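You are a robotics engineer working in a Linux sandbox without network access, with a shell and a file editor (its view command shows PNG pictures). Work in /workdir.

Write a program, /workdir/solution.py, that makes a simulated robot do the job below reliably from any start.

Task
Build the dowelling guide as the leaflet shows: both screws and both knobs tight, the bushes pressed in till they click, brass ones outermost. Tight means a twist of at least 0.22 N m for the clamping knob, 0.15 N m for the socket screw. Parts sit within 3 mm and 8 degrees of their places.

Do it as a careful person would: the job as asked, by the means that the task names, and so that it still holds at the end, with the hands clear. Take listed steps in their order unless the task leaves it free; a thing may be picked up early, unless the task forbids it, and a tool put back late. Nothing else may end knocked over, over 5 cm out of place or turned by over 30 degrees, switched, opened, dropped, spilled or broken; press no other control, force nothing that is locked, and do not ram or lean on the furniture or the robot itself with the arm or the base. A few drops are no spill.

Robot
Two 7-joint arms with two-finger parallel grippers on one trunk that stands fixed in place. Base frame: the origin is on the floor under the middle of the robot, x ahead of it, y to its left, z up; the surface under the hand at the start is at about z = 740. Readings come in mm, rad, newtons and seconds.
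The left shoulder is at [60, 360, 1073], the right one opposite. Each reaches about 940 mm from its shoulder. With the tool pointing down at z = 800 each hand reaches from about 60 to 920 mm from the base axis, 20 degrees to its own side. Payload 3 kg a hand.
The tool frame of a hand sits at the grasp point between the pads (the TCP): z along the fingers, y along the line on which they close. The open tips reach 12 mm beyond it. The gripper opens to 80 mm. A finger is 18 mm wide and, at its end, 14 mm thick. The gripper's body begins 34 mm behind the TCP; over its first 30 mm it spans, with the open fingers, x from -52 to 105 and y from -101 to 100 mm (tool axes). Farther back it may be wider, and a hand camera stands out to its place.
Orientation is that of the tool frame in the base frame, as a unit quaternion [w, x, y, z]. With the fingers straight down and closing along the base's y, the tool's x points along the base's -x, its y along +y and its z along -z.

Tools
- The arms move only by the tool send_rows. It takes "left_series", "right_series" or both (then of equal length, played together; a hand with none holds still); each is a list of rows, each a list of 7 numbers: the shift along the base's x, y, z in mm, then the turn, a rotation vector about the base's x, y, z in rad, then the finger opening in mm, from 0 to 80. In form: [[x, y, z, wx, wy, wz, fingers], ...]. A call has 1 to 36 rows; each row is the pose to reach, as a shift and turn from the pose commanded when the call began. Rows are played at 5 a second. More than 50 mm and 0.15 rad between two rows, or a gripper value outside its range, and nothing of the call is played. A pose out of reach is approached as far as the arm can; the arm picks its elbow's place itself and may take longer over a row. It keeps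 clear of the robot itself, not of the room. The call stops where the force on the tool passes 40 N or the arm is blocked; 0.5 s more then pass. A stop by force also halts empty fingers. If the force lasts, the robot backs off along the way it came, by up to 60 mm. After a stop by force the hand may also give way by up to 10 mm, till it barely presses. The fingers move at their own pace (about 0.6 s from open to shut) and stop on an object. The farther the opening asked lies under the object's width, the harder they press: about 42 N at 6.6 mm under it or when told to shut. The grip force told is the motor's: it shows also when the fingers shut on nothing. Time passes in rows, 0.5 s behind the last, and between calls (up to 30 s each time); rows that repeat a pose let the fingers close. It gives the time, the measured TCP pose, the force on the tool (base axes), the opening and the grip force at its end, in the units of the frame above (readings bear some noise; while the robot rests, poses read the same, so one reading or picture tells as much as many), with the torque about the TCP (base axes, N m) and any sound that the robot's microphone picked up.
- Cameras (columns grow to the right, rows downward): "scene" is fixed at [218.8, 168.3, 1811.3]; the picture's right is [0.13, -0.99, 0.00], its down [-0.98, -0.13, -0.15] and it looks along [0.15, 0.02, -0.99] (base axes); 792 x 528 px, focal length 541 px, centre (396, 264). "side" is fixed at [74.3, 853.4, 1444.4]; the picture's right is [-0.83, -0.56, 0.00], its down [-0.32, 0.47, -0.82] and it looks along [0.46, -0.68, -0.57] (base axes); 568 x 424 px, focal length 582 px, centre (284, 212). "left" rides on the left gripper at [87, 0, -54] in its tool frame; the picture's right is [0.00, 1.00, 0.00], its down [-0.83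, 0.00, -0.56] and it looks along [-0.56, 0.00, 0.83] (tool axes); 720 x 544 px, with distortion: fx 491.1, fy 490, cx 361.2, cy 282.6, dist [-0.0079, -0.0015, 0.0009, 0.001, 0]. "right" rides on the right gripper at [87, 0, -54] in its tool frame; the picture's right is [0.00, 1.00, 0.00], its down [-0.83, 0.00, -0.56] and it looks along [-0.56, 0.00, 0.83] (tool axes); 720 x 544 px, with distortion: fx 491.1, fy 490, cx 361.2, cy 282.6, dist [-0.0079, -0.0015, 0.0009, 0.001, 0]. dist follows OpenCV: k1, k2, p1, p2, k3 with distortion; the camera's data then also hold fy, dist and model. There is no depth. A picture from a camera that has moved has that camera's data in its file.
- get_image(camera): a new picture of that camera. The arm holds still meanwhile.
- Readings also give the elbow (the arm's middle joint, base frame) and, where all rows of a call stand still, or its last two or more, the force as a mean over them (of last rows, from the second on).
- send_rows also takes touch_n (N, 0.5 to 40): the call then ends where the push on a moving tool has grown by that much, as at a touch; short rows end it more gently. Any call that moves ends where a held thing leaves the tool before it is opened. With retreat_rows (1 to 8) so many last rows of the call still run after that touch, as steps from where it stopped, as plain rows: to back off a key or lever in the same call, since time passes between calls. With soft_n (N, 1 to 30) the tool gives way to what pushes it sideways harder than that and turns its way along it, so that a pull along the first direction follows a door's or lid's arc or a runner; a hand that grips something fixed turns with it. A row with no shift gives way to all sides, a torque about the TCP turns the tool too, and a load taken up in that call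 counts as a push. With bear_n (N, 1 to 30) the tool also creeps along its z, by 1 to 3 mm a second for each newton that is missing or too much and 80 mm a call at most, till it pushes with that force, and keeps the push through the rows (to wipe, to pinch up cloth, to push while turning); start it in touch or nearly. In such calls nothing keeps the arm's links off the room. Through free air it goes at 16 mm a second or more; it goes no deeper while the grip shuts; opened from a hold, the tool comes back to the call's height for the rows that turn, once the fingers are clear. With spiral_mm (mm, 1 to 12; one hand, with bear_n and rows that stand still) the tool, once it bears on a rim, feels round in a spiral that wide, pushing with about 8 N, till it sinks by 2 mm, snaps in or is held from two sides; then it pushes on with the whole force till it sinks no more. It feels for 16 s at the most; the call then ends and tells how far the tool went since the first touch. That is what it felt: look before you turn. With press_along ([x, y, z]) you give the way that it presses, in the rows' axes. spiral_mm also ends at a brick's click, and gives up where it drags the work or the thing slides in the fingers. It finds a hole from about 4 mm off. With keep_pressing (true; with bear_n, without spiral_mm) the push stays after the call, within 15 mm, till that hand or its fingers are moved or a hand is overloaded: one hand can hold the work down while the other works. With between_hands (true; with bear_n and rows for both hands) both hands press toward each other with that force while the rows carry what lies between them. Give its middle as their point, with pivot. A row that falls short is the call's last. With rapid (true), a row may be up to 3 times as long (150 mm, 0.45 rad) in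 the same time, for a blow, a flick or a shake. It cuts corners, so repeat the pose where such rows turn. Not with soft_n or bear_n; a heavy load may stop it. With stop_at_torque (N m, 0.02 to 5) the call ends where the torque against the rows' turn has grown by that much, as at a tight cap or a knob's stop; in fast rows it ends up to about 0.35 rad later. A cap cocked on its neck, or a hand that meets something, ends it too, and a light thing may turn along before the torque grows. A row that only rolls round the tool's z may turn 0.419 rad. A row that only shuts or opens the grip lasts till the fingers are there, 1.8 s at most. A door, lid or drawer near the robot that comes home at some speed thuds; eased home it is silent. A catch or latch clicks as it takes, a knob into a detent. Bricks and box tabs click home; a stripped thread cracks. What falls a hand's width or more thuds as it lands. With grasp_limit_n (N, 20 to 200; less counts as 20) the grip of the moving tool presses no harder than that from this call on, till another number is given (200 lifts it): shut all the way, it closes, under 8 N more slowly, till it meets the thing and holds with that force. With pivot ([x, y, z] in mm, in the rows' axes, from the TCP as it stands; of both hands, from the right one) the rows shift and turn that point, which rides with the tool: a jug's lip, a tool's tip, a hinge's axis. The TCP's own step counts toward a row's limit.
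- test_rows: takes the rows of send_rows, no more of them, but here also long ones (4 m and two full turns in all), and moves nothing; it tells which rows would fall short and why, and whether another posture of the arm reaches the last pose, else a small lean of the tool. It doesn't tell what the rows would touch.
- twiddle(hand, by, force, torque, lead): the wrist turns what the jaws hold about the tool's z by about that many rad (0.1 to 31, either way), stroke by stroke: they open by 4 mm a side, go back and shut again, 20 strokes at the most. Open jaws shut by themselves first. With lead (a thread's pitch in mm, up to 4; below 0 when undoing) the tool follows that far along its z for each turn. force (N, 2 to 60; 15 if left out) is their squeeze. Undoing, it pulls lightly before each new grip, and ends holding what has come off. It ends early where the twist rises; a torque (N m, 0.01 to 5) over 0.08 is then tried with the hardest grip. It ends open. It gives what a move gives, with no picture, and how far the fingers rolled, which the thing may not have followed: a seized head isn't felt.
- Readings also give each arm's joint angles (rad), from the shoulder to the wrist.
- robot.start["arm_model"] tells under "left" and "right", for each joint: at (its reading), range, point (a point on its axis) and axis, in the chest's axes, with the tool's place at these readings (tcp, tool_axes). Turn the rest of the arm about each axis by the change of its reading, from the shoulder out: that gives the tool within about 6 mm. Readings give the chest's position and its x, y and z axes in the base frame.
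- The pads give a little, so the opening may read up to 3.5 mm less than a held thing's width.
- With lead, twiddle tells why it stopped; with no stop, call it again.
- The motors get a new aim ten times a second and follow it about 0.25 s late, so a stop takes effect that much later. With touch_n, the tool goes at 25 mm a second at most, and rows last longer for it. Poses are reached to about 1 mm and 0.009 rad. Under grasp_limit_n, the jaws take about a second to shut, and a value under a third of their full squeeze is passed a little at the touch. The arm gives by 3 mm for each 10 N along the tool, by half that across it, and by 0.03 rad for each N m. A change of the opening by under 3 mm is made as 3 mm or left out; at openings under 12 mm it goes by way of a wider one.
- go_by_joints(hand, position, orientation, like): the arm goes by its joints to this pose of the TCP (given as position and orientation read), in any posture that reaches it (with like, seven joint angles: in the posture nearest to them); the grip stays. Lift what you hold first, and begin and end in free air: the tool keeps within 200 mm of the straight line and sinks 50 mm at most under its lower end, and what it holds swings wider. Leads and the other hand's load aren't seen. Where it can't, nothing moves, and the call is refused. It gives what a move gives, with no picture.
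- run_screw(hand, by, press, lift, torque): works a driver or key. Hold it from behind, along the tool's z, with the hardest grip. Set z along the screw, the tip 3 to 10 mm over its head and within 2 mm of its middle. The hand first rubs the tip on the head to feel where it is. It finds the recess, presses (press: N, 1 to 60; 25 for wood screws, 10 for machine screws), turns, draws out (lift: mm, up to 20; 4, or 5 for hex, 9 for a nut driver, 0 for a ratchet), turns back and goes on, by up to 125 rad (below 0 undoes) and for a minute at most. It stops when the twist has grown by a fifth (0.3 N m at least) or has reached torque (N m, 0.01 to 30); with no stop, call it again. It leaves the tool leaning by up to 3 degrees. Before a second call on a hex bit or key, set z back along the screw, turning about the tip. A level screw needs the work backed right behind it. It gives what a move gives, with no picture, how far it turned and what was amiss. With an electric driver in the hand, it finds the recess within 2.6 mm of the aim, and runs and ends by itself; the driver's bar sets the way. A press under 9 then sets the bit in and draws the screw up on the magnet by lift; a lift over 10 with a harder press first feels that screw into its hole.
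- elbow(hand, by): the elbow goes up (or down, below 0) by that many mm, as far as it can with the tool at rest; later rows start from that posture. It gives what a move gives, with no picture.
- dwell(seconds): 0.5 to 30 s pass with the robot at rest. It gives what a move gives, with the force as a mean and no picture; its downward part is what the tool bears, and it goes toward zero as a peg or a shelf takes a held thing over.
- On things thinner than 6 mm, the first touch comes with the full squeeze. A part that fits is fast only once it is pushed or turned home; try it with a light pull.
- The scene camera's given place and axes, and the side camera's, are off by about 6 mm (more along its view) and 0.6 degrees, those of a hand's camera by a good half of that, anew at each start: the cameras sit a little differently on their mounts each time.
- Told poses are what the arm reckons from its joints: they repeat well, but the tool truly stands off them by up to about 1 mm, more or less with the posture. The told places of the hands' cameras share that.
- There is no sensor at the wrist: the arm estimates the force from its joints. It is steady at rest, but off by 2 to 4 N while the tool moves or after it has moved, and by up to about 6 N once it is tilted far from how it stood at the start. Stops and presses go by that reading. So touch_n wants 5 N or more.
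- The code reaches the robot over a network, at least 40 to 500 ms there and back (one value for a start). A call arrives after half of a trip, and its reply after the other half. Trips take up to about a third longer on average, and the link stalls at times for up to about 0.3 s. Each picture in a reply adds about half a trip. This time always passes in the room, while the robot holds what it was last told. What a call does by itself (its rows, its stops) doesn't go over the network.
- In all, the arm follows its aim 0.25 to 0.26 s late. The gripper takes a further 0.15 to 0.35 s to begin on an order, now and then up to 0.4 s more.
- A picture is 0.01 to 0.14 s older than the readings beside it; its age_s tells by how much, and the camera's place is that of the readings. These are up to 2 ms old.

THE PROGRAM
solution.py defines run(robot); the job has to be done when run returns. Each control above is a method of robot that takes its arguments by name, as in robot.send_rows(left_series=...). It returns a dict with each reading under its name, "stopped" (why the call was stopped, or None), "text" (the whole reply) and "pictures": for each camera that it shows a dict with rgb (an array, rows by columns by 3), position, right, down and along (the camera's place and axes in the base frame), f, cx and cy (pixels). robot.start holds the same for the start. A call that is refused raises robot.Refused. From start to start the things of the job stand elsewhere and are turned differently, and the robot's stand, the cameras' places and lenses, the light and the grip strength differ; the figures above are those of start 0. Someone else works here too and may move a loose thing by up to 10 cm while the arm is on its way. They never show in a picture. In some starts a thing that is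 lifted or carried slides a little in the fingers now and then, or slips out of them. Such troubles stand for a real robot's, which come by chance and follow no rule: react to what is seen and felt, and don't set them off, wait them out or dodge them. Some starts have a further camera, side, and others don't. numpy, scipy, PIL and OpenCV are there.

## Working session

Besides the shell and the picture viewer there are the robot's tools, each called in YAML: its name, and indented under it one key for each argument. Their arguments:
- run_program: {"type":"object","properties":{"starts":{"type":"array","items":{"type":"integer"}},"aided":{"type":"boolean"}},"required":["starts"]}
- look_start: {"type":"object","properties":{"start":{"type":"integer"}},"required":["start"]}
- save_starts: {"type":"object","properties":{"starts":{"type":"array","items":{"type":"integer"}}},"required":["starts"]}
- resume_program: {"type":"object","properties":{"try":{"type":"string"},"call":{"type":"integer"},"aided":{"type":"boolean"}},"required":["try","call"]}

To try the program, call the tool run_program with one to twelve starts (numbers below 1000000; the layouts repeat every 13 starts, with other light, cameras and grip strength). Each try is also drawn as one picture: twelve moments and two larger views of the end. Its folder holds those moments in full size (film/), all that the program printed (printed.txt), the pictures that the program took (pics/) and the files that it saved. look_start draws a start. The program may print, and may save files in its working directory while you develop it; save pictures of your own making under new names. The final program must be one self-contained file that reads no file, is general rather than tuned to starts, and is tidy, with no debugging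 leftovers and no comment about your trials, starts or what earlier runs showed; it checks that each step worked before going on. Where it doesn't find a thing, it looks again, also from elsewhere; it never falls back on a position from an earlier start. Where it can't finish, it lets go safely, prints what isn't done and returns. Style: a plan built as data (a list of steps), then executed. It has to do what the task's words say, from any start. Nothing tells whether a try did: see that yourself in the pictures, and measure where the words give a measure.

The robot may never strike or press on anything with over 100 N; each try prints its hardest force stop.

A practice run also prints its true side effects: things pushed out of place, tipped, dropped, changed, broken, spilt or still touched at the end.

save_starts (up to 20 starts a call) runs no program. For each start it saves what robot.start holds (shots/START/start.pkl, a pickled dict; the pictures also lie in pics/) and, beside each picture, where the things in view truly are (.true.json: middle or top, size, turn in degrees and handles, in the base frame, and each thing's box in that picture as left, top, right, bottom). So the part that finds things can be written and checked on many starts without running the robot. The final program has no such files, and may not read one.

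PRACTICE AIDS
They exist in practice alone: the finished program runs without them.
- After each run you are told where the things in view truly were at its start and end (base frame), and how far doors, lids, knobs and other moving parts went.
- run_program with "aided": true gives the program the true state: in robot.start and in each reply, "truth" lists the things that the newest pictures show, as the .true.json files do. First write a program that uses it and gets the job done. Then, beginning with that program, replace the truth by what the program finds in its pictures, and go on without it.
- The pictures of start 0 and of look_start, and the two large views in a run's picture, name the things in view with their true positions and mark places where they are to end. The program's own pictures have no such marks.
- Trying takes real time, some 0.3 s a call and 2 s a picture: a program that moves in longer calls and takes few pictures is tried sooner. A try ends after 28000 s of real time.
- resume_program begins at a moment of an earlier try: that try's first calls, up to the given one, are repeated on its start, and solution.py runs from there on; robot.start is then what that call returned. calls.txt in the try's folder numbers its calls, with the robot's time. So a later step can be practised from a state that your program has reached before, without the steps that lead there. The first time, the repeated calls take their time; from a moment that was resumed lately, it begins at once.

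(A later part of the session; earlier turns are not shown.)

```bash
cd /workdir && cat src/h_hand.py && cat scratch/dev.py scratch/mk.sh scratch/f.sh scratch/tr.sh
```

```text
# ---------------------------------------------------------------- hands

DOWN = np.diag([-1.0, 1.0, -1.0])   # fingers down, camera on the robot's side
TIP, PAD, PALM = 12.0, -6.5, -34.5  # along the tool's z: the finger tips, the pads' rear edge, the gripper's body


class Trouble(Exception):
    """A step did not go as planned."""


class OutOfReach(Trouble):
    """The arm cannot make a planned move. Nothing has been upset."""


def upright(yaw):
    return turn(Z, yaw) @ DOWN


def tool_yaw(pose):
    R = pose.R @ DOWN
    return heading((R[0, 0] + R[1, 1], R[1, 0] - R[0, 1]))


def backed(pose, distance):
    return pose.shifted(-distance * pose.axis)


def viewpoint(target, distance, yaw, lean):
    """The tool pose from which the hand camera shows the target a little above its picture's middle."""
    R = turn(Z, yaw) @ turn(Y, lean) @ DOWN
    return Pose(target - R @ CAMERA(distance * unit([0, -0.1, 1])), R)


class Hand:
    """One arm with its gripper and camera. `load` is the thing that it holds, `grasp` its pose in the tool frame."""

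    def __init__(self, robot, readings, name):
        self.robot, self.readings, self.name = robot, readings, name
        self.side = 1 if name == "left" else -1
        self.shoulder = np.add(readings["chest position"], robot.start["arm_model"][name]["point"][0])
        self.mount, self.bias, self.white = np.zeros(6), np.zeros(3), np.array([0.11, 0.23])
        self.opening = min(self.width, 80.0)
        self.load, self.grasp, self.load_width = None, None, 0.0
        self.clicks = 0
        self.home = Pose((440, 470 * self.side, 1040), DOWN)
        self.barred = []    # poses that the arm has turned out not to reach

    @property
    def pose(self):
        w, x, y, z = self.readings[self.name + "_orientation"]
        return Pose(self.readings[self.name + "_position"] + self.bias, Rotation.from_quat([x, y, z, w]).as_matrix())

    @property
    def width(self):
        return float(self.readings[self.name + "_grip_width"])

    @property
    def wound_up(self):
        return np.abs(self.readings[self.name + "_joint angles"])[[0, 2, 4]].max() > 0.8

    @property
    def twist(self):
        return float(self.readings[self.name + "_torque"][2])

    def posture(self, pose):
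        """The arm at a pose, its elbow up: the wrist's distance from the shoulder, how far the tool is bent down from
        the forearm and aside (degrees), and the yaw at which the last joint stands in the middle of its range."""
        axis, flange = pose.axis, pose.p - 207 * pose.axis - self.shoulder
        forearm = flange * (1, 1, 0)
        for _ in range(2):
            wrist = flange - 88 * unit(forearm - (forearm @ axis) * axis)
            reach, outward = np.linalg.norm(wrist), unit(wrist * (1, 1, 0))
            dip = np.arccos(np.clip((reach ** 2 + 47600) / (786 * reach), -1, 1)) - np.arcsin(wrist[2] / reach) + 0.21
            forearm, inward = np.cos(dip) * outward - np.sin(dip) * Z, -np.sin(dip) * outward - np.cos(dip) * Z
        down, aside = np.degrees([np.arctan2(axis @ inward, axis @ forearm), np.arcsin(axis[:2] @ (-outward[1], outward[0]))])
        offset = forearm - (forearm @ axis) * axis
        return reach, down, aside, heading(offset + offset[2] / (1 - axis[2]) * axis) - 45 * self.side

    def mid_yaw(self, place):
        return self.posture(Pose(place, DOWN))[3]

    def yaw(self, pose):
        """The pose's yaw, counted the way that the wrist winds."""
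        middle = self.posture(pose)[3]
        return middle + wrap(tool_yaw(pose) - middle)

    def effort(self, pose):
        """A cost for how near the pose is to the arm's limits."""
        reach, down, aside, middle = self.posture(pose)
        bend, wound = np.hypot(max(down, 0), aside), abs(wrap(tool_yaw(pose) - middle))
        barred = any(near(pose, other, 50, 15) for other in self.barred)
        if barred or not 235 < reach < 690 or down < -12 and abs(aside) < 52 or wound > 148:
            return np.inf
        return (0.02 * max(0, reach - 470) + 0.1 * max(0, 290 - reach) + 0.15 * np.clip(30 - down, 0, 50) + 0.8 * max(0, 15 - bend)
                + 4 * (wound / 148) ** 4)

    def between(self, a, b, step):
        """Poses from a to b, turning the way that the wrist allows."""
        lean_a, lean_b = (rotvec(swing(-Z, pose.axis)) for pose in (a, b))
        yaw_a, yaw_b = self.yaw(a), self.yaw(b)
        if np.linalg.norm(rotvec(b.R @ a.R.T)) < 0.3:
            yaw_b = yaw_a + wrap(yaw_b - yaw_a)
        sweep = np.linalg.norm(lean_b - lean_a) + abs(np.radians(yaw_b - yaw_a))
        count = max(1, int(np.ceil(max(np.linalg.norm(b.p - a.p) / step, sweep / 0.135))))
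        return [Pose(a.p + t * (b.p - a.p), rot(lean_a + t * (lean_b - lean_a)) @ upright(yaw_a + t * (yaw_b - yaw_a)))
                for t in np.arange(1, count + 1) / count]

    def path(self, legs):
        """Each leg is a pose and the length of the rows towards it."""
        starts = [self.pose] + [pose for pose, _ in legs]
        return [pose for start, leg in zip(starts, legs) if not near(start, leg[0], 0.5, 0.3)
                for pose in self.between(start, *leg)] + starts[-1:]

    def reaches(self, legs):
        poses = self.path(legs)
        rows = self.rows(poses[::-1][::1 + len(poses) // 36][::-1])
        return "fall short" not in self.call("test_rows", **{self.name + "_series": rows})["text"]

    def rows(self, poses):
        """The poses as shifts and turns from here. Turns run on past half a circle."""
        now, rows, last = self.pose, [], np.zeros(3)
        for pose in poses:
            short = rotvec(pose.R @ now.R.T)
            last = min((short, short - 2 * np.pi * unit(short)), key=lambda vector: np.linalg.norm(vector - last))
            rows.append([float(v) for v in (*(pose.p - now.p), *last, self.opening)])
        return rows

    def call(self, control, **arguments):
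        """Use a control of the robot; what the hand holds goes along."""
        try:
            reply = getattr(self.robot, control)(**arguments)
        except self.robot.Refused as refusal:
            raise Trouble(f"{control} was refused: {refusal}") from None
        self.readings.update(reply)
        self.clicks += any(sound in reply["text"] for sound in ("snap", "click"))
        if self.load:
            self.load.pose = self.pose @ self.grasp
            if "left the tool" in reply["text"] or self.width < 0.5 * self.load_width:
                lost, self.load = self.load, None
                raise Trouble(f"the {lost.kind.name} slipped out of the {self.name} hand")
        return reply

    def play(self, poses, **options):
        """Send the poses as rows. Tells why they ended early, if they did."""
        while poses:
            reply = self.call("send_rows", **{self.name + "_series": self.rows(poses[:36])}, **options)
            poses = poses[36:]
            if reply["stopped"] or "out of reach" in reply["text"]:
                return reply["stopped"] or "out of reach"
        return None

    def go(self, *legs):
        """Move through free air."""
        goal = legs[-1][0]
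        for _ in range(2):
            stop = self.play(self.path(legs))
            if stop:
                break
            if near(self.pose, goal, 2, 1.2):
                return
            legs = [(goal, 8)]
        raise Trouble(f"the {self.name} hand did not get to its place: {stop or 'it stays off its aim'}")

    def feel(self, goal, force=7, step=5):
        """Move slowly to the goal, or till something pushes back twice. Tells whether something did."""
        for _ in range(2):
            if not self.play(self.between(self.pose, goal, step) + [goal], touch_n=force):
                return False
        return True

    def fingers(self, opening, squeeze=200):
        self.opening = float(np.clip(opening, 0, 80))
        self.play([self.pose], grasp_limit_n=squeeze)

    def unwind(self):
        """Go home by the joints, into a posture that leaves them all much room."""
        self.call("go_by_joints", hand=self.name, position=(self.home.p - self.bias).tolist(), orientation=[0, 0, 1, 0],
                  like=[0, -0.4, 0, 2.6, 0, 0.95, -0.3])

    def as_obstacle(self):
        fingers = (Prism(oblong(20, 18, 0, side * (self.width / 2 + 9)), PALM, TIP + 1) for side in (1, -1))
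        return Thing(replace(BOARD, shape=Shape(8, *fingers)), self.pose)

    def look(self):
        return View(self.call("get_image", camera=self.name)["pictures"][self.name], self)


# ---- development helpers
import pickle, time, traceback, builtins
np.set_printoptions(suppress=True, linewidth=200, precision=1)
cv2.setNumThreads(1)
_F=open('trace.txt','w')
def note(*a):
    builtins.print(*a,file=_F); _F.flush()
class Enough(BaseException): pass
TROUBLES=5; LIMIT=2400; _NT=[0]
def print(*a):
    builtins.print(*a); note('PRINT',*a)
    _NT[0]+=1
    if _NT[0]>=TROUBLES: raise Enough()
NAMES={'work board':'board','base':'guide base','stand':'stand','washer rest':'rest','guide plate':'blue','stop bar':'stop bar','hex key':'hex key','knob':'knob','socket screw':'socket screw','washer':'wide washer','brass bush':'brass','steel bush':'steel','spacer':'spacer'}
class Spy:
    def __init__(s, robot):
        s.t0=time.time(); s.r=robot; s.start=robot.start; s.Refused=robot.Refused; s.st=dict(robot.start); s.truth=robot.start.get('truth'); s.n=0; s.cell=None; s.tag=''; s.pics=open('log.pkl','wb'); s.np=0
    def __getattr__(s,name):
        f=getattr(s.r,name)
        def g(**kw):
            if time.time()-s.t0>LIMIT: raise Enough()
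            r=f(**kw); s.n+=1
            if r.get('truth') is not None: s.truth=r['truth']
            if name=='get_image':
                pic=dict(r['pictures'][kw['camera']]); pic['png']=cv2.imencode('.jpg',pic.pop('rgb'),[1,97,cv2.IMWRITE_JPEG_SAMPLING_FACTOR,cv2.IMWRITE_JPEG_SAMPLING_FACTOR_444])[1]
                h=s.cell.hands[kw['camera']=='right']
                fr=[x.name for x in traceback.extract_stack()[-4:-3]]
                pickle.dump(dict(n=s.n,tag=fr[0],cam=kw['camera'],pic=pic,truth=r.get('truth'),cal=(h.mount,h.bias,h.white),world=dump(s.cell),st={k:v for k,v in s.st.items() if k not in('pictures','text','truth','arm_model')}),s.pics); s.pics.flush()
                note(f'   #{s.n} pic {s.np} {kw["camera"]} {fr[0]}'); s.np+=1
                return r
            if name=='test_rows':
                if 'fall short' in r['text']: note(f"   #{s.n} test",r['text'][:200])
                return r
            extra=[l[:260] for l in r['text'].split('\n') if not l.startswith(('t:','left_','right_','chest','stops so far','left joints','right joints'))]
            s.st.update(r)
            hs=[kw['hand']] if 'hand' in kw else [h for h in('left','right') if h+'_series' in kw] or ['left','right']
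            o={k:(round(v,2) if isinstance(v,float) else v) for k,v in kw.items() if not k.endswith('_series') and k not in('hand','position','orientation','like') and v!=200}
            for h in hs[:1]:
                note(f"   #{s.n} {r['t']} {name[:4]} {h[0]} {len(kw.get(h+'_series',[]))} {o or ''} p{r[h+'_position']} F{r[h+'_force']} T{r[h+'_torque'][2]} w{r[h+'_grip_width']}",extra or '')
            return r
        return g
    def err(s,th):
        c=[t for t in s.truth or [] if NAMES[th.kind.name] in t['name']]
        if not c: return ''
        t=min(c,key=lambda t:np.linalg.norm(t['centre']-th.middle)); return f"err{th.middle-t['centre']} yaw {t['yaw']} tilt {t['tilt']}"
def dump(cell):
    return [(t.kind.name,t.pose.p,t.pose.R,t.seated,[h.name for h in cell.hands if h.load is t]) for t in cell.world.things]
def say(th): return f"{th.kind.name} {th.middle} yaw {th.pose.yaw:.1f} tilt {th.pose.tilt:.1f} {SPY.err(th)}"
_merit=merit; MERITS=[]
def merit(*a):
    m=_merit(*a); MERITS.append(round(float(m),2)); return m
def _wrap(name,tell):
    f=getattr(Cell,name)
    def g(self,*a,**k):
        t=time.process_time(); n=len(MERITS); pre=a[0].middle if a and isinstance(a[0],Thing) else None
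        try: r=f(self,*a,**k)
        except Trouble: note(name,'RAISED',MERITS[n:][-6:]); raise
        note(name,tell(self,r,*a),'' if pre is None else f'moved {a[0].middle-pre}',MERITS[n:][-6:] or '',f'cpu {time.process_time()-t:.1f}'); return r
    setattr(Cell,name,g)
def _mv(m): return f"cost {m.cost:.1f} {m.hand.name} p{m.tool.p} lean {180-m.tool.tilt:.0f} yaw {m.hand.yaw(m.tool):.0f} held{m.held.p} psi {180-m.held.tilt:.0f} w {m.width} o {m.opening}" if m.tool else 'NONE'
_wrap('refit',lambda c,r,th,*a:f'{r} {say(th)}')
_wrap('inspect',lambda c,r,th,*a:f'{r} {say(th)}')
_wrap('refit_load',lambda c,r,h,*v:f'{say(h.load)} grasp {h.grasp(h.load.shape.middle)} rot {angle(h.grasp.axis,-Z):.1f}')
_wrap('plan_pick',lambda c,r,*a:_mv(r))
_wrap('plan_put',lambda c,r,*a:_mv(r))
_wrap('hand_over',lambda c,r,g,t:_mv(t))
_wrap('set_aside',lambda c,r,*a:'')
_wrap('plan_drag',lambda c,r,*a:r and f'{r[0].name} {r[1].p} lean {180-r[1].tilt:.0f} shift {r[2]}')
_wrap('calibrate',lambda c,r:[(h.mount[:3],np.degrees(h.mount[3:]),h.bias,h.white.round(2).tolist()) for h in c.hands])
_wrap('survey',lambda c,r,*a:'\n      '.join(['']+[say(t) for t in c.world.things]))
_tl=thread_left
def thread_left(cell,hand,seat):
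    n=len(MERITS)
    try: r=_tl(cell,hand,seat)
    except Trouble: note('thread_left RAISED',MERITS[n:][-6:]); raise
    note(f'thread_left {r:.2f}',say(occupant(cell,seat)),MERITS[n:][-4:]); return r
def save_state(cell,done):
    pickle.dump(dict(done=done,n=SPY.n,world=dump(cell),clutter=cell.world.clutter[::1].astype(np.float16),centre=cell.centre,surveys=cell.surveys,key=getattr(cell,'key_seat',None) and cell.key_seat.yaw,
        hands=[(h.mount,h.bias,h.white,h.opening,h.load_width,None if h.load is None else (h.grasp.p,h.grasp.R)) for h in cell.hands]),open(f'state{done}.pkl','wb'))
def load_state(cell,path):
    S=pickle.load(open(path,'rb')); KN={k.name:k for k in KINDS}
    cell.world.clutter=S['clutter'].astype(np.float32); cell.centre=S['centre']; cell.surveys=S['surveys']; cell.key_seat=Seat(KEY,STAND,(0,65,2),20,lean=3,yaw=S['key'])
    for h,(h.mount,h.bias,h.white,h.opening,h.load_width,g) in zip(cell.hands,S['hands']): h.grasp=g and Pose(*g)
    for n,p,R,seated,held in S['world']:
        cell.world.things.append(Thing(KN[n],Pose(p,R),seated))
        for h in cell.hands:
            if h.name in held: h.load=cell.world.things[-1]
    SPY.n=S['n']; return S['done']
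RESUME=None; UNTIL=99; SKIP=()
_attempt=attempt; _run=run
def run(robot):
    global SPY,attempt
    T0=time.time(); SPY=Spy(robot); first=0
    if RESUME:
        SPY.start=dict(robot.start); SPY.start.update(robot.dwell(seconds=0.5)); SPY.start.setdefault('arm_model',{'left':{'point':[[60,360,0]]},'right':{'point':[[60,-360,0]]}}); SPY.st.update(SPY.start)
    init=Cell.__init__
    def init2(self,r):
        nonlocal first
        init(self,r); SPY.cell=self
        if RESUME: first=load_state(self,RESUME); SPY.n+=1
    Cell.__init__=init2; count=[0]
    def attempt(cell,title,*a):
        k=count[0]; count[0]+=1
        if k<first or k>=UNTIL or k in SKIP: return True
        note(f'STEP {k} {title} call {SPY.n} t {SPY.st["t"]} real {time.time()-T0:.0f}')
        if k: save_state(cell,k)
        r=_attempt(cell,title,*a)
        if k+1==UNTIL: save_state(cell,k+1)
        return r
    try: _run(SPY)
    except Enough: note('ENOUGH')
    except Exception: builtins.print(traceback.format_exc()[-1500:]); note(traceback.format_exc())
    builtins.print(f'last step {count[0]-1 if count[0]<len(PLAN) else min(UNTIL,len(PLAN))} calls {SPY.n} sim {SPY.st["t"]} real {time.time()-T0:.0f} cpu {time.process_time():.0f}')
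#!/bin/bash
# usage: mk.sh ['python line']   (development build)
cd /workdir; cat src/*.py scratch/dev.py > solution.py; echo -e "$1" >> solution.py; python3 -m py_compile solution.py
#!/bin/bash
sed -E "s/\[\"stopped in row ([0-9]+) \([a-z]+ hand\): the force on the tool changed by as much.*/TOUCH row \1/; s/ send / /; s/ moved \[0\. 0\. 0\.\]//; s/ +cpu 0\.[0-9]$//; s/\{'touch_n': ([0-9]+)\}/t\1/; s/'stop_at_torque'/sat/; s/ \((left|right) hand\): the torque grew.*/ TORQUE/; s/; the commanded pose.*//; s/socket screw/screw/; s/\{'bear_n': 10, 'spiral.*-1\]\}/SPIRAL/" | cut -c1-${1:-190}
#!/bin/bash
# usage: tr.sh run from to [width]   (trace between two call numbers, condensed)
awk -v a=$2 -v b=$3 '/^   #/{n=substr($1,2)+0} n>=a && n<=b' /workdir/runs/$1*/trace.txt | sed -E "s/\[\"stopped in row ([0-9]+) \([a-z]+ hand\): the force on the tool changed by as much.*/TOUCH row \1/; s/ moved \[0\. 0\. 0\.\]//; s/ +cpu 0\.[0-9]$//; s/\{'touch_n': ([0-9]+)\}/t\1/; s/ send / /; s/socket screw/screw/" | cut -c1-${4:-200}
```

```bash
cd /workdir && for s in 53 57; do echo "=== $s"; awk '/^STEP 15/{p=1} p' runs/029_start$s/trace.txt | head -60 | scratch/f.sh 200; done
```

```text
=== 53
STEP 15 tighten a knob call 547 t 1047.3 real 1623
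   #549 1052.8 l 23  p[500.1, 127.4, 884.9] F[1.0, 0.7, -1.6] T0.02 w49.7 
   #550 pic 148 left thread_left
refit True base [535.5  45.3 788. ] yaw 10.4 tilt 0.0 err[-0.5  0.3 -0. ] yaw -79.0 tilt 0 moved [-0.5 -0.5 -0. ] [0.85]
thread_left 6.76 knob [500.3 126.1 831.7] yaw -50.1 tilt 0.0 err[-0.7  0.1 -0.3] yaw -170.0 tilt 0 [0.21, 0.98, 0.98, 0.98]
   #551 1054.7 l 5  p[500.1, 126.7, 872.7] F[0.1, 1.8, -0.1] T0.11 w49.7 
   #552 1056.7 l 7 t7 p[499.4, 126.3, 844.4] F[-0.3, 1.3, -1.1] T0.0 w49.7 
   #553 1058.5 l 1  p[499.5, 126.5, 844.4] F[-0.7, 0.6, -1.0] T0.04 w36.8 
   #554 1059.5 l 13 {sat: 0.2} p[499.6, 126.5, 844.4] F[1.4, 1.9, -1.3] T0.16 w36.8 ['stopped in row 3 TORQUE
   #555 1060.8 l 1  p[499.6, 126.4, 844.4] F[1.9, 1.7, -1.5] T0.12 w49.8 
   #556 1061.9 l 3  p[499.6, 126.4, 844.4] F[1.9, 1.9, -1.4] T0.12 w49.8 
   #557 1063.1 l 1  p[499.6, 126.4, 844.4] F[2.0, 1.5, -1.3] T0.13 w36.8 
   #558 1066.7 l 13 {sat: 0.2} p[499.6, 126.6, 843.7] F[-1.4, 1.7, 3.0] T0.09 w36.8 
   #559 1068.1 l 1  p[499.6, 126.7, 843.7] F[2.5, 1.6, -0.7] T0.07 w49.8 
   #560 1071.3 l 13  p[500.5, 127.1, 843.3] F[-0.5, 2.8, -1.6] T0.11 w49.8 
   #561 1073.7 l 1  p[500.4, 127.5, 842.4] F[0.4, 2.1, -3.9] T0.08 w36.8 
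   #562 1076.9 l 13 {sat: 0.2} p[499.8, 126.7, 842.8] F[0.3, 3.3, -3.1] T0.13 w36.8 
   #563 1078.8 l 1  p[500.1, 126.6, 842.8] F[1.6, 1.0, 0.1] T0.05 w49.8 
   #564 1082.0 l 13  p[499.6, 126.1, 842.8] F[0.8, 0.9, -1.2] T0.18 w49.8 
   #565 1083.7 l 1  p[499.5, 127.2, 842.9] F[1.5, 0.8, -0.5] T0.11 w36.7 
   #566 1086.9 l 13 {sat: 0.2} p[500.3, 126.6, 842.1] F[0.8, 2.4, -0.4] T0.13 w36.7 
   #567 1088.1 l 1  p[500.3, 125.9, 841.0] F[0.4, 0.1, -0.6] T0.04 w49.7 
   #568 1091.2 l 13  p[499.8, 126.7, 841.8] F[0.9, 0.4, -0.1] T0.16 w49.7 
   #569 1093.0 l 1  p[499.8, 126.8, 841.8] F[1.0, 0.5, -0.2] T0.16 w36.7 
   #570 1096.1 l 13 {sat: 0.2} p[499.2, 126.5, 841.3] F[-2.0, 1.5, 0.8] T0.14 w36.7 
   #571 1097.3 l 1  p[500.1, 126.2, 841.3] F[1.1, 0.6, -1.3] T0.11 w49.7 
   #572 1100.5 l 13  p[499.7, 127.4, 841.6] F[0.5, 0.1, -2.0] T0.15 w49.7 
   #573 1102.2 l 1  p[499.7, 127.6, 841.2] F[0.0, -0.3, -1.9] T0.18 w36.7 
   #574 1105.4 l 13 {sat: 0.2} p[499.0, 126.8, 840.1] F[-1.8, 1.9, 0.2] T0.19 w36.7 
   #575 1106.3 l 1  p[499.6, 126.0, 839.8] F[1.7, -0.7, 0.9] T0.05 w49.7 
   #576 1109.5 l 13  p[499.4, 127.6, 840.4] F[0.7, 0.8, -2.7] T0.05 w49.7 
   #577 1111.2 l 1  p[499.5, 127.6, 840.5] F[0.2, 0.7, -2.4] T0.09 w36.7 
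   #578 1112.1 l 13 {sat: 0.2} p[499.6, 127.5, 840.5] F[0.5, 0.3, -0.8] T0.15 w36.7 ['stopped in row 2 TORQUE
   #579 1113.1 l 1  p[499.6, 127.5, 840.5] F[0.7, 0.7, -0.6] T0.1 w49.7 
   #580 1114.3 l 3  p[499.8, 126.3, 840.2] F[2.0, 0.6, -0.8] T0.11 w49.7 
   #581 1116.0 l 1  p[499.6, 126.3, 840.2] F[0.1, 0.5, -1.5] T0.14 w36.7 
   #582 1119.2 l 13 {sat: 0.2} p[500.6, 127.1, 839.5] F[-0.7, 2.6, 1.8] T0.11 w36.7 
   #583 1120.3 l 1  p[500.8, 127.0, 838.5] F[0.2, 1.8, -1.9] T0.17 w49.7 
   #584 1123.5 l 13  p[499.8, 126.4, 839.6] F[-0.3, 0.4, -0.7] T0.17 w49.7 
   #585 1125.2 l 1  p[499.9, 126.5, 839.6] F[-0.2, 0.1, -0.4] T0.16 w36.8 
   #586 1129.2 l 13 {sat: 0.2} p[499.8, 126.7, 839.0] F[1.6, -0.3, 0.5] T0.08 w36.8 
   #587 1130.4 l 1  p[499.8, 126.8, 839.0] F[0.9, -0.1, 0.1] T0.14 w49.8 
   #588 1133.6 l 13  p[500.1, 126.9, 838.3] F[0.0, 0.2, -1.3] T-0.02 w49.8 
   #589 1135.2 l 1  p[499.7, 127.2, 838.2] F[0.5, 1.3, -1.3] T0.09 w36.8 
   #590 1139.2 l 13 {sat: 0.2} p[499.2, 126.8, 837.4] F[-4.8, 4.3, 8.5] T0.13 w36.8 
   #591 1140.8 l 1  p[499.2, 126.8, 837.4] F[1.5, 1.1, -0.8] T0.16 w49.8 
   #592 1144.0 l 13  p[500.1, 126.1, 834.8] F[1.1, 1.0, 0.4] T0.03 w49.8 
   #593 1146.0 l 1  p[499.9, 126.6, 834.7] F[-1.9, 0.9, 0.3] T0.03 w36.7 
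   #594 1150.0 l 13 {sat: 0.2} p[500.6, 126.3, 834.6] F[0.6, 1.2, -1.8] T0.32 w36.7 
   #595 1151.9 l 1  p[500.3, 126.0, 835.5] F[0.0, 0.6, -0.8] T0.15 w49.7 
   #596 1155.2 l 13  p[500.1, 126.6, 837.1] F[-0.6, 0.9, -0.4] T0.1 w49.7 
   #597 1157.0 l 1  p[499.9, 126.8, 837.0] F[-0.4, 0.7, -0.5] T0.11 w36.8 
   #598 1158.0 l 13 {sat: 0.2} p[500.0, 126.8, 837.0] F[0.6, -0.3, -1.2] T0.01 w36.8 ['stopped in row 3 TORQUE
   #599 1159.2 l 1  p[499.9, 126.8, 837.0] F[1.8, 0.0, -2.0] T0.02 w49.8 
   #600 1160.9 l 1  p[499.9, 126.8, 837.0] F[2.2, -0.1, -2.0] T0.08 w36.8 
   #601 1161.9 l 2  p[500.0, 126.8, 837.0] F[-0.4, 1.4, 5.1] T0.0 w36.8 
   #602 1163.0 l 3  p[500.1, 126.8, 837.0] F[-3.5, 2.6, 7.8] T0.31 w36.8 
   #603 1164.2 l 3  p[500.2, 126.8, 837.0] F[0.7, 0.2, 9.1] T0.37 w36.8 
   #604 1165.4 l 3  p[500.3, 126.7, 836.9] F[-1.9, 0.3, 7.5] T0.35 w36.8 
   #605 1166.6 l 3  p[500.4, 126.7, 836.9] F[0.4, 3.6, 4.6] T0.5 w36.8 
=== 57
STEP 15 tighten a knob call 458 t 947.3 real 1283
   #460 952.9 l 17  p[512.5, 152.0, 884.8] F[0.4, -0.9, 1.7] T0.08 w49.5 
   #461 pic 114 left thread_left
refit True base [530.7  64.8 788. ] yaw -0.8 tilt 0.0 err[-0.3 -0.2 -0. ] yaw -91.0 tilt 0 moved [-0.  -0.2 -0. ] [0.95]
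thread_left 6.91 knob [512.  151.  831.9] yaw -0.4 tilt 0.0 err[ 0.   0.  -0.1] yaw -1.0 tilt 0 [0.29, 0.94, 0.94, 0.94]
   #462 955.1 l 3  p[512.0, 152.1, 872.5] F[1.8, -0.7, 2.7] T0.05 w49.5 
   #463 957.4 l 7 t7 p[513.4, 151.0, 844.7] F[2.0, -0.7, 1.6] T0.03 w49.5 
   #464 958.9 l 1  p[513.1, 151.2, 844.7] F[1.5, 0.0, 1.9] T0.01 w36.7 
   #465 963.2 l 13 {sat: 0.2} p[511.5, 151.3, 843.6] F[-2.8, -3.5, 2.5] T0.09 w36.7 
   #466 964.6 l 1  p[512.5, 151.8, 843.8] F[-0.8, -1.2, 1.9] T0.01 w49.7 
   #467 968.1 l 13  p[512.2, 151.0, 843.0] F[1.6, -1.1, 1.8] T0.01 w49.7 
   #468 970.4 l 1  p[512.0, 151.2, 842.9] F[1.3, -1.0, 2.0] T0.02 w36.7 
   #469 974.0 l 13 {sat: 0.2} p[512.4, 151.9, 842.2] F[-1.5, 1.2, 1.2] T-0.04 w36.7 
   #470 975.3 l 1  p[512.7, 151.6, 843.3] F[0.1, -0.5, 0.4] T-0.05 w49.7 
   #471 978.8 l 13  p[512.3, 151.6, 842.8] F[1.4, -0.1, 2.1] T-0.03 w49.7 
   #472 980.8 l 1  p[512.0, 151.7, 842.6] F[1.3, -0.1, 1.8] T-0.04 w36.5 
   #473 984.3 l 13 {sat: 0.2} p[512.1, 152.0, 841.6] F[-0.6, 2.3, 0.9] T0.0 w36.5 
   #474 985.6 l 1  p[512.2, 151.9, 841.8] F[1.0, 0.0, 0.7] T0.05 w49.5 
   #475 989.1 l 13  p[512.4, 151.6, 842.0] F[1.0, -0.6, 1.0] T-0.08 w49.5 
   #476 991.1 l 1  p[512.2, 152.0, 842.0] F[-0.1, 0.6, 0.9] T-0.06 w36.5 
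   #477 994.5 l 13 {sat: 0.2} p[512.5, 151.5, 841.1] F[-1.1, 1.0, 0.3] T-0.06 w36.5 
   #478 996.0 l 1  p[512.7, 151.1, 841.4] F[0.2, -1.1, 0.1] T-0.06 w49.5 
   #479 999.5 l 13  p[512.6, 152.1, 841.3] F[0.9, -0.8, -0.1] T-0.03 w49.5 
   #480 1001.5 l 1  p[512.5, 151.8, 841.1] F[1.1, -0.3, 0.3] T-0.06 w36.7 
   #481 1005.0 l 13 {sat: 0.2} p[512.3, 151.6, 840.1] F[-1.9, 3.7, 0.4] T-0.03 w36.7 
   #482 1006.3 l 1  p[512.4, 151.6, 840.1] F[-0.3, 0.6, 0.4] T-0.03 w49.7 
   #483 1009.8 l 13  p[512.2, 150.8, 840.3] F[1.9, -0.9, 1.4] T-0.07 w49.7 
   #484 1011.7 l 1  p[512.4, 150.8, 840.4] F[1.9, -1.2, 1.6] T-0.05 w36.5 
   #485 1016.4 l 13 {sat: 0.2} p[512.6, 151.6, 839.3] F[0.0, -0.8, 2.5] T-0.15 w36.5 
   #486 1017.9 l 1  p[512.6, 151.7, 839.3] F[0.1, -0.3, 2.6] T-0.12 w49.5 
   #487 1021.3 l 13  p[512.1, 151.8, 839.5] F[1.7, -0.8, 1.0] T0.02 w49.5 
   #488 1023.3 l 1  p[512.2, 152.0, 839.7] F[1.5, -0.7, 1.3] T-0.01 w36.7 
   #489 1027.1 l 13 {sat: 0.2} p[511.5, 151.5, 838.8] F[-2.9, 0.4, 2.6] T-0.05 w36.7 
   #490 1028.6 l 1  p[512.2, 151.9, 837.9] F[0.5, -1.4, 1.6] T-0.08 w49.7 
   #491 1032.0 l 13  p[512.7, 150.9, 839.1] F[0.8, -1.1, 1.0] T-0.04 w49.7 
   #492 1034.0 l 1  p[512.4, 151.2, 838.8] F[1.8, -1.6, 0.9] T-0.06 w36.7 
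   #493 1037.5 l 13 {sat: 0.2} p[513.0, 151.2, 838.0] F[-1.0, 0.8, 7.3] T0.0 w36.7 
   #494 1039.4 l 1  p[513.0, 151.2, 838.0] F[0.4, 0.0, 1.4] T0.01 w49.7 
   #495 1042.8 l 13  p[511.8, 152.6, 835.3] F[0.5, -1.0, -0.2] T-0.09 w49.7 
   #496 1044.8 l 1  p[512.2, 152.4, 835.4] F[0.5, -1.3, 0.0] T-0.1 w36.5 
   #497 1048.6 l 13 {sat: 0.2} p[512.3, 151.7, 834.7] F[-1.3, 0.8, 1.5] T-0.05 w36.5 
   #498 1049.9 l 1  p[512.8, 151.2, 835.2] F[0.5, -0.9, 1.2] T-0.05 w49.5 
   #499 1053.3 l 13  p[511.6, 152.0, 837.1] F[0.6, -0.7, 0.5] T-0.06 w49.5 
   #500 1055.3 l 1  p[512.0, 151.8, 837.3] F[0.7, -1.1, 0.1] T-0.08 w36.7 
   #501 1058.8 l 13 {sat: 0.2} p[513.3, 151.2, 837.0] F[1.0, -1.3, 5.8] T0.23 w36.7 
   #502 1060.5 l 1  p[513.3, 151.2, 837.0] F[-0.5, -1.0, 1.0] T-0.07 w49.7 
   #503 1063.0 l 8  p[512.2, 150.8, 834.9] F[0.7, -1.5, 1.1] T-0.05 w49.7 
   #504 1064.9 l 1  p[512.3, 151.0, 835.0] F[0.3, -1.8, 1.0] T-0.05 w36.7 
   #505 1066.2 l 2  p[512.4, 151.0, 835.0] F[-2.0, -0.5, 8.4] T0.0 w36.7 
   #506 1067.7 l 3  p[513.3, 151.6, 835.2] F[0.9, 0.6, 10.3] T0.47 w36.7 
   #507 1069.2 l 3  p[513.0, 151.4, 835.1] F[0.7, -0.1, 10.2] T0.44 w36.7 
   #508 1070.4 l 2  p[512.8, 151.4, 835.2] F[3.2, -0.5, 3.1] T-0.1 w36.7 
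   #509 1071.9 l 1  p[512.6, 151.6, 834.6] F[0.0, -0.3, 1.3] T-0.06 w49.7 
   #510 1073.8 l 5  p[512.0, 151.5, 879.6] F[1.7, -0.9, -0.6] T0.02 w49.7 
   #511 pic 115 left thread_left
refit False base [530.7  64.8 788. ] yaw -0.8 tilt 0.0 err[   6.7 -174.2   -0. ] yaw 70.0 tilt 0 [0.32, 0.28]
thread_left RAISED [0.32, 0.28]
PRINT tighten a knob: the knob is not to be seen in its place
   #513 1077.8 l 10  p[440.1, 471.2, 1040.3] F[0.5, -1.1, 0.5] T-0.06 w49.7 
   #514 1081.6 l 14  p[440.4, 470.1, 1039.7] F[1.3, 0.3, 1.9] T-0.07 w49.7 
```

```bash
cd /workdir && ls runs | tail -30; for s in runs/025* runs/026*; do echo "=== $s $(grep -c '^STEP 15' $s/trace.txt)"; done
```

```text
023_start35
023_start37
023_start38
024_start0
025_start0
025_start2
025_start3
025_start5
025_start7
025_start8
026_start39
026_start41
026_start42
026_start43
026_start44
026_start46
026_start47
026_start48
026_start50
026_start51
027_start1
028_start0
029_start53
029_start55
029_start56
029_start57
029_start58
029_start59
029_start61
029_start62
=== runs/025_start0 1
=== runs/025_start2 0
=== runs/025_start3 0
=== runs/025_start5 1
=== runs/025_start7 1
=== runs/025_start8 0
=== runs/026_start39 1
=== runs/026_start41 0
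=== runs/026_start42 1
=== runs/026_start43 0
=== runs/026_start44 1
=== runs/026_start46 0
=== runs/026_start47 1
=== runs/026_start48 1
=== runs/026_start50 0
=== runs/026_start51 1
```

```bash
cd /workdir && for s in 025_start0 025_start5 025_start7 026_start39 026_start42 026_start44 026_start47 026_start48 026_start51; do echo "=== $s"; awk '/^STEP 15/{p=1} /^STEP 18/{p=0} p' runs/$s/trace.txt | grep -E "STEP|thread_left [0-9-]|stop_at|PRINT|refit.*base| [lr] 3  p" | scratch/f.sh 130 | sed -E 's/p\[[0-9.-]+, [0-9.-]+, /z/; s/F\[[0-9.-]+, [0-9.-]+, /F/; s/\]//g; s/w[0-9.]+//; s/\{sat: 0.2\}/S/; s/^ +#//' | awk '{ if ($0 ~ /^[0-9]+ /) {$1=""; $2=""; $3=""; printf "%s |", $0} else {print ""; print substr($0,1,110)} }' | sed -E 's/ +/ /g' | cut -c1-900 | grep -v '^$' | head -9; done
```

```text
=== 025_start0
STEP 15 tighten a knob call 220 t 322.8 real 440
refit True base [481.4 115.3 788. yaw 0.4 tilt 0.0 err[ 0.4 0.3 -0. yaw -90.0 tilt 0 moved [ 0.1 0.2 -0. 
thread_left 6.66 knob [460.9 201.1 831.7 yaw 0.8 tilt 0.0 err[-0.1 0.1 -0.3 yaw 0.0 tilt 0 [0.32, 0.79, 0.79,
 3 z871.8 F-0.4 T-0.06 | 12 S z843.6 F-2.2 T0.07 | 12 S z842.2 F-1.1 T-0.08 | 12 S z841.9 F3.5 T0.06 | 12 S z840.5 F-1.6 T0.03 | 12 S z840.4 F2.4 T-0.04 | 12 S z838.6 F-1.2 T-0.15 | 12 S z838.8 F2.9 T-0.03 | 12 S z838.2 F3.7 T-0.1 | 12 S z837.3 F-5.3 T0.07 | 12 S z837.1 F-0.8 T-0.09 ['stopped in row 2 TORQUE | 3 z837.1 F5.2 T0.1 | 3 z837.1 F5.1 T0.2 | 3 z837.0 F8.0 T0.2 | 3 z837.0 F7.5 T0.26 | 3 z837.0 F5.3 T0.45 | 3 z837.0 F8.0 T0.51 |
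refit True base [479.1 116.3 788. yaw -1.7 tilt 0.0 err[ 1.1 0.3 -0. yaw -92.0 tilt 0 moved [-2.3 1. -0. 
thread_left -0.72 knob [461.6 202.8 824.3 yaw 32.6 tilt 0.0 err[ 0.6 -0.2 -0.7 yaw -28.0 tilt 0 [0.83, 0.83, 0
STEP 16 set a knob on its stud call 276 t 438.0 real 707
 3 z805.5 F-0.1 T0.0 |
refit True base [478.5 115.9 788. yaw -1.7 tilt 0.0 err[ 0.5 -0.1 -0. yaw -92.0 tilt 0 moved [-0.6 -0.4 0. 
=== 025_start5
STEP 15 tighten a knob call 234 t 391.1 real 549
refit True base [525.8 65.7 788. yaw 0.2 tilt 0.0 err[-0.2 -0.3 -0. yaw -90.0 tilt 0 moved [ 0. -0.8 -0. 
thread_left 6.91 knob [505.6 151.5 831.9 yaw 0.6 tilt 0.0 err[-0.4 0.5 -0.1 yaw 0.0 tilt 0 [0.3, 0.94, 0.95, 
 3 z872.5 F0.2 T0.02 | 12 S z843.6 F-0.4 T0.15 | 12 S z842.5 F-0.6 T-0.06 | 12 S z842.0 F-0.7 T-0.06 | 12 S z841.3 F-0.3 T-0.04 | 12 S z839.7 F-0.6 T-0.02 | 12 S z838.8 F-1.0 T0.01 | 12 S z838.7 F-0.7 T-0.15 | 12 S z837.9 F-1.0 T0.09 ['stopped in row 6 TORQUE | 3 z837.9 F7.5 T0.03 | 3 z837.8 F8.0 T0.01 | 3 z837.8 F8.3 T0.03 | 3 z837.8 F8.3 T0.04 | 3 z837.8 F7.6 T0.13 | 3 z837.7 F6.9 T0.11 | 3 z837.7 F6.8 T0.13 | 3 z837.6 F6.5 T0.11 | 3 z837.6 F9.5 T0.12 | 3 z837.6 F7.8 T0.09 | 3 z837.6 F6.8 T0.05 | 3 z837.6 F7.0 T0.01 | 3 z837.6 F7.0 T-0.05 | 3 z837.5 F7.9 T0.05 | 3 z837.5 F7.1 T-0.01 | 3 z837.5 F6.9 T-0.1 | 3 z837.5 F5.5 T-0.12 | 3 z837.5 F6.7 T0.0 | 3 z837.5 F7.4 T0.0 | 3 z837.5 F7.2 T-0.09 | 3 z837.4 F6.0 T-0.07 | 3 z837.4 F5.6 T-0.02 | 3 z837.4 F7.4 T-0.02 | 3 z837.4 F6.6 T0.02 | 3 z837.4 F7.0 T0.0 |
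refit True base [525.5 65.6 788. yaw -0.5 tilt 0.0 err[-0.5 0.6 -0. yaw -90.0 tilt 0 moved [-0.4 -0.1 -0. 
thread_left 0.58 knob [506.2 151.8 825.6 yaw -125.7 tilt 0.0 err[ 0.2 0.8 -0.4 yaw -66.0 tilt 0 [0.81, 0.81, 
PRINT tighten a knob: the knob does not go tight
 3 z1040.2 F-1.9 T0.07 | 3 z1040.3 F-1.0 T0.15 | 3 z1039.8 F-0.2 T0.05 | 3 z1040.0 F0.3 T0.01 | 3 z1018.8 F-0.1 T-0.07 | 3 z1118.9 F-0.1 T0.02 | 3 z1018.0 F-0.3 T0.04 | 3 z1018.2 F-0.9 T0.1 | 3 z1040.2 F-0.9 T-0.14 | 3 z1040.1 F-1.2 T-0.14 | 3 z1040.1 F-0.7 T-0.08 | 3 z1039.7 F-0.6 T-0.04 | 3 z1025.4 F-1.1 T-0.09 | 3 z1118.2 F-2.1 T0.1 | 3 z1025.3 F-1.0 T0.01 | 3 z1022.2 F0.3 T-0.05 | 3 z1039.8 F-0.5 T-0.17 | 3 z1040.1 F0.2 T-0.03 | 3 z1040.1 F-0.4 T-0.02 | 3 z1039.8 F-1.5 T-0.01 | 3 z1024.1 F-0.1 T-0.1 | 3 z1118.8 F-1.5 T0.14 | 3 z1024.5 F-0.7 T-0.06 | 3 z1021.4 F-0.2 T-0.03 | 3 z1039.4 F-0.5 T-0.13 | 3 z1039.8 F-1.7 T-0.06 | 3 z1039.8 F-0.2 T-0.02 | 3 z1040.1 F-0.1 T0.0 | 3 z1023.1 F-0.4 T-0.06 | 3 z1119.4 F-3.1 T-0.01 | 3 z1023.1 F-0.7 T-0.08 | 3 z1020.6 F-0.7 T-0.06 | 3 z1040.6 F-0.3 T-0.01 | 3 z1040.3 F-0.3 T-0.04 | 3 z1040.5 F-0.7 T-0.02 | 3 z1040.2 F0.2 T-0.02 | 3 z1018.8 F-0.9 T0
PRINT tighten a knob: not to be found: base
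=== 025_start7
STEP 15 tighten a knob call 199 t 281.6 real 399
STEP 16 put down what the hands hold call 276 t 313.0 real 474
STEP 17 take the hands away call 276 t 313.0 real 474
PRINT Not done: tighten a knob; set a knob on its stud; tighten a knob; press a brass bush in; press a steel b
=== 026_start39
STEP 15 tighten a knob call 422 t 760.7 real 1036
refit True base [480.4 115.2 788. yaw -0.9 tilt 0.0 err[-0.6 0.2 -0. yaw -91.0 tilt 0 moved [-0.3 -0.5 -0. 
thread_left 6.87 knob [461.7 201.5 831.9 yaw -0.7 tilt 0.0 err[-0.3 -0.5 -0.1 yaw -1.0 tilt 0 [0.4, 0.95, 0.95
 3 z872.5 F-0.7 T0.22 | 12 S z843.9 F0.5 T0.05 | 12 S z843.4 F-1.2 T0.11 ['stopped in row 3 TORQUE | 12 S z842.7 F-1.2 T-0.05 | 12 S z842.5 F5.5 T0.06 | 12 S z840.3 F1.8 T0.06 | 12 S z840.5 F-0.2 T0.1 | 12 S z839.0 F-0.4 T0.05 | 12 S z838.6 F4.1 T-0.01 | 12 S z836.6 F5.4 T0.01 | 12 S z835.8 F0.0 T-0.26 ['stopped in row 12 TORQUE | 3 z836.0 F10.7 T0.37 | 3 z836.0 F8.7 T0.46 | 3 z835.9 F13.4 T0.4 |
refit True base [481. 115.7 788. yaw -0.8 tilt 0.0 err[-0. 0.7 -0. yaw -91.0 tilt 0 moved [ 0.6 0.5 -0. 
thread_left -0.35 knob [462.3 202. 824.6 yaw -85.1 tilt 0.0 err[-0.7 1. -0.4 yaw -25.0 tilt 0 [0.96, 0.96, 
STEP 16 set a knob on its stud call 476 t 872.7 real 1250
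 3 z805.7 F0.5 T0.22 |
refit True base [481.3 114.8 788. yaw -1.1 tilt 0.0 err[ 0.3 -0.2 -0. yaw -91.0 tilt 0 moved [ 0.3 -0.9 -0. 
=== 026_start42
STEP 15 tighten a knob call 796 t 1468.3 real 1719
refit True base [480.1 114. 788. yaw -0.6 tilt 0.0 err[ 0.1 -0. -0. yaw -90.0 tilt 0 moved [ 0.1 -0.5 -0. 
thread_left 6.57 knob [460.9 200.2 831.6 yaw 59.8 tilt 0.0 err[-0.1 0.2 -0.4 yaw 120.0 tilt 0 [0.34, 0.93, 0.
 3 z871.9 F0.1 T0.15 | 12 S z843.5 F0.4 T0.15 | 12 S z842.7 F0.4 T0.1 | 12 S z842.5 F0.6 T0.19 ['stopped in row 3 TORQUE | 12 S z841.5 F-0.1 T0.11 | 12 S z840.8 F-0.1 T0.08 | 12 S z840.6 F0.9 T0.07 ['stopped in row 4 TORQUE | 12 S z840.1 F-1.2 T0.12 ['stopped in row 2 TORQUE | 12 S z839.5 F1.4 T0.08 | 12 S z838.4 F0.5 T0.03 | 12 S z838.5 F-1.1 T0.19 |
PRINT tighten a knob: send_rows was refused: row 1 steps farther than a row can; nothing moved
=== 026_start44
STEP 15 tighten a knob call 471 t 908.3 real 1166
refit True base [530.6 64.1 788. yaw -1.4 tilt 0.0 err[-0.4 0.1 -0. yaw -91.0 tilt 0 moved [-0.4 -0.7 -0. 
thread_left 6.53 knob [512.8 150.5 831.5 yaw -1.6 tilt 0.0 err[-0.2 0.5 -0.5 yaw -2.0 tilt 0 [0.27, 0.86, 0.8
 3 z872.6 F0.0 T0.11 | 12 S z843.4 F0.5 T0.08 | 12 S z842.1 F0.6 T0.05 | 12 S z841.6 F-0.8 T0.0 | 12 S z841.2 F0.2 T0.14 ['stopped in row 10 TORQUE | 12 S z839.8 F0.6 T0.14 | 12 S z839.4 F2.4 T-0.03 | 12 S z839.1 F1.3 T0.05 ['stopped in row 3 TORQUE | 12 S z838.1 F0.7 T0.06 |
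PRINT tighten a knob: send_rows was refused: row 1 steps farther than a row can; nothing moved
 3 z1040.3 F-9.2 T-0.04 | 3 z1040.0 F-9.1 T-0.06 | 3 z1039.8 F-8.0 T-0.09 | 3 z1040.2 F-7.3 T-0.17 | 3 z1021.2 F-8.8 T-0.08 | 3 z1118.6 F-8.0 T0.04 | 3 z1019.3 F-8.8 T-0.01 | 3 z1018.7 F-8.6 T0.01 |
PRINT tighten a knob: the left hand did not get to its place: stopped in row 7 (left hand): the force on the t
 3 z1040.8 F-7.7 T0.06 | 3 z1039.7 F-7.2 T0.08 | 3 z1040.0 F-8.4 T0.07 | 3 z1040.5 F-8.8 T0.02 | 3 z1025.4 F-8.2 T0.09 | 3 z1118.9 F-7.4 T-0.08 | 3 z1025.9 F-6.1 T0.11 | 3 z1021.7 F-8.8 T0.12 |
PRINT tighten a knob: the left hand did not get to its place: stopped in row 7 (left hand): the force on the t
=== 026_start47
STEP 15 tighten a knob call 426 t 733.1 real 1095
refit True base [581.7 -81.4 788. yaw 0.6 tilt 0.0 err[-0.3 0.6 -0. yaw -89.0 tilt 0 moved [ 0.1 -0.2 -0. 
thread_left 7.20 knob [560.8 4.3 832.2 yaw 0.6 tilt 0.0 err[-0.2 0.3 0.2 yaw -119.0 tilt 0 [0.23, 0.98, 0.
 12 S z844.1 F1.0 T0.18 | 12 S z842.8 F0.4 T0.18 | 12 S z842.6 F1.9 T0.1 ['stopped in row 4 TORQUE | 12 S z841.6 F0.8 T0.04 | 12 S z841.2 F0.8 T0.15 | 12 S z840.3 F1.6 T0.14 | 12 S z839.0 F0.1 T0.14 | 12 S z838.4 F0.0 T0.09 |
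PRINT tighten a knob: send_rows was refused: row 1 steps farther than a row can; nothing moved
 3 z1040.5 F-9.0 T0.18 | 3 z1039.9 F-9.4 T0.19 | 3 z1039.6 F-8.9 T0.22 | 3 z1040.4 F-8.1 T0.19 | 3 z1018.0 F-9.9 T0.16 ['left hand out of reach, approached as far as the arm | 3 z1118.9 F-8.4 T0.28 | 3 z1018.8 F-9.1 T0.08 | 3 z1017.7 F-9.4 T0.11 | 3 z1039.6 F-9.2 T0.16 | 3 z1039.9 F-8.6 T0.17 | 3 z1040.0 F-9.0 T0.03 | 3 z1040.0 F-9.0 T0.02 | 3 z1025.5 F-8.1 T0.03 | 3 z1119.0 F-8.2 T0.17 | 3 z1024.5 F-9.5 T-0.01 | 3 z1021.5 F-8.4 T-0.01 |
PRINT tighten a knob: the left hand did not get to its place: it stays off its aim
 3 z1039.7 F-9.0 T0.1 | 3 z1040.4 F-8.5 T0.12 | 3 z1039.8 F-9.1 T0.19 | 3 z1039.9 F-8.6 T0.19 | 3 z1011.3 F-8.1 T-0.01 ['left hand out of reach, approached as far as the ar | 3 z1117.9 F-8.2 T0.23 | 3 z1023.1 F-8.7 T0.05 | 3 z1021.4 F-8.3 T-0.02 | 3 z923.8 F-2.4 T0.05 | 3 z923.6 F-2.6 T0.24 | 3 z923.9 F-2.4 T0.0 | 3 z1040.1 F-8.6 T0.11 | 3 z1040.0 F-8.6 T0.06 | 3 z1039.0 F-8.3 T0.12 | 3 z1040.0 F-8.2 T0.14 | 3 z1021.3 F-9.3 T0.03 ['left hand out of reach, approached as far as the arm | 3 z1119.2 F-8.8 T0.22 | 3 z1023.0 F-8.0 T0.1 | 3 z1020.3 F-8.8 T0.06 |
PRINT tighten a knob: the left hand did not get to its place: stopped in row 10 (left hand): the held thing le
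=== 026_start48
STEP 15 tighten a knob call 446 t 885.3 real 1283
refit True base [582.5 -36.4 788. yaw 0.7 tilt 0.0 err[-0.5 -0.4 -0. yaw -89.0 tilt 0 moved [-0.2 -0.1 -0. 
thread_left 7.45 knob [561.4 49.4 832.4 yaw 1.3 tilt 0.0 err[-0.6 -0.6 0.4 yaw -179.0 tilt 0 [0.25, 0.92, 0.
 12 S z844.8 F2.2 T-0.17 | 12 S z842.5 F1.1 T-0.14 | 12 S z843.1 F1.2 T-0.1 | 12 S z842.7 F0.0 T-0.14 ['stopped in row 4 TORQUE | 12 S z841.6 F0.6 T-0.03 | 12 S z840.6 F0.3 T-0.17 | 12 S z840.1 F0.9 T-0.09 ['stopped in row 3 TORQUE | 12 S z840.3 F3.3 T-0.25 | 12 S z839.9 F4.2 T0.09 | 12 S z837.2 F-0.1 T-0.17 ['stopped in row 3 TORQUE |
PRINT tighten a knob: send_rows was refused: row 1 steps farther than a row can; nothing moved
 3 z867.9 F-5.4 T-0.13 | 3 z1039.9 F-9.9 T-0.11 | 3 z1040.5 F-8.7 T-0.2 | 3 z1040.1 F-7.4 T-0.17 | 3 z1039.9 F-8.7 T-0.15 | 3 z1019.1 F-9.2 T-0.19 | 3 z1118.8 F-9.2 T-0.05 | 3 z1018.7 F-8.9 T-0.13 | 3 z1016.9 F-8.4 T-0.18 |
PRINT tighten a knob: the left hand did not get to its place: it stays off its aim
 3 z1039.6 F-8.4 T-0.09 | 3 z1039.9 F-9.5 T-0.08 | 3 z1040.3 F-10.1 T-0.04 | 3 z1040.0 F-9.0 T-0.1 | 3 z1025.7 F-8.5 T-0.19 | 3 z1119.2 F-9.1 T-0.17 | 3 z1026.0 F-8.5 T-0.1 | 3 z1022.0 F-8.5 T-0.18 |
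PRINT tighten a knob: the left hand did not get to its place: it stays off its aim
=== 026_start51
STEP 15 tighten a knob call 490 t 959.0 real 1258
refit True base [584.4 -87.8 788. yaw -1.7 tilt 0.0 err[ 1.4 -0.8 -0. yaw -92.0 tilt 0 moved [ 0.7 -0.1 -0. 
thread_left 6.82 knob [567. -1.1 831.8 yaw 57.8 tilt 0.0 err[ 1. -1.1 -0.2 yaw -122.0 tilt 0 [0.41, 0.76, 0
 12 S z843.9 F0.6 T0.06 | 12 S z843.0 F2.9 T0.0 | 12 S z842.4 F-1.0 T-0.18 | 12 S z841.0 F0.1 T0.03 | 12 S z839.7 F0.9 T-0.06 | 12 S z839.2 F0.0 T-0.09 | 12 S z839.7 F-1.0 T-0.06 ['stopped in row 3 TORQUE | 12 S z839.2 F0.9 T0.04 ['stopped in row 8 TORQUE | 12 S z838.3 F-1.4 T-0.03 |
PRINT tighten a knob: send_rows was refused: row 1 steps farther than a row can; nothing moved
 3 z868.3 F-7.9 T0.12 | 3 z1039.9 F0.0 T0.02 | 3 z1039.7 F0.2 T-0.04 | 3 z1039.0 F-1.3 T0.03 | 3 z1040.1 F0.5 T0.08 | 3 z1026.1 F-0.1 T0.17 | 3 z1119.6 F-0.5 T-0.01 | 3 z1025.6 F0.4 T0.05 | 3 z1021.9 F-0.9 T0.11 |
PRINT tighten a knob: the right hand did not get to its place: stopped in row 12 (right hand): the force on th
PRINT tighten a knob: go_by_joints was refused: it found no way there; nothing moved
PRINT tighten a knob: go_by_joints was refused: it found no way there; nothing moved
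```

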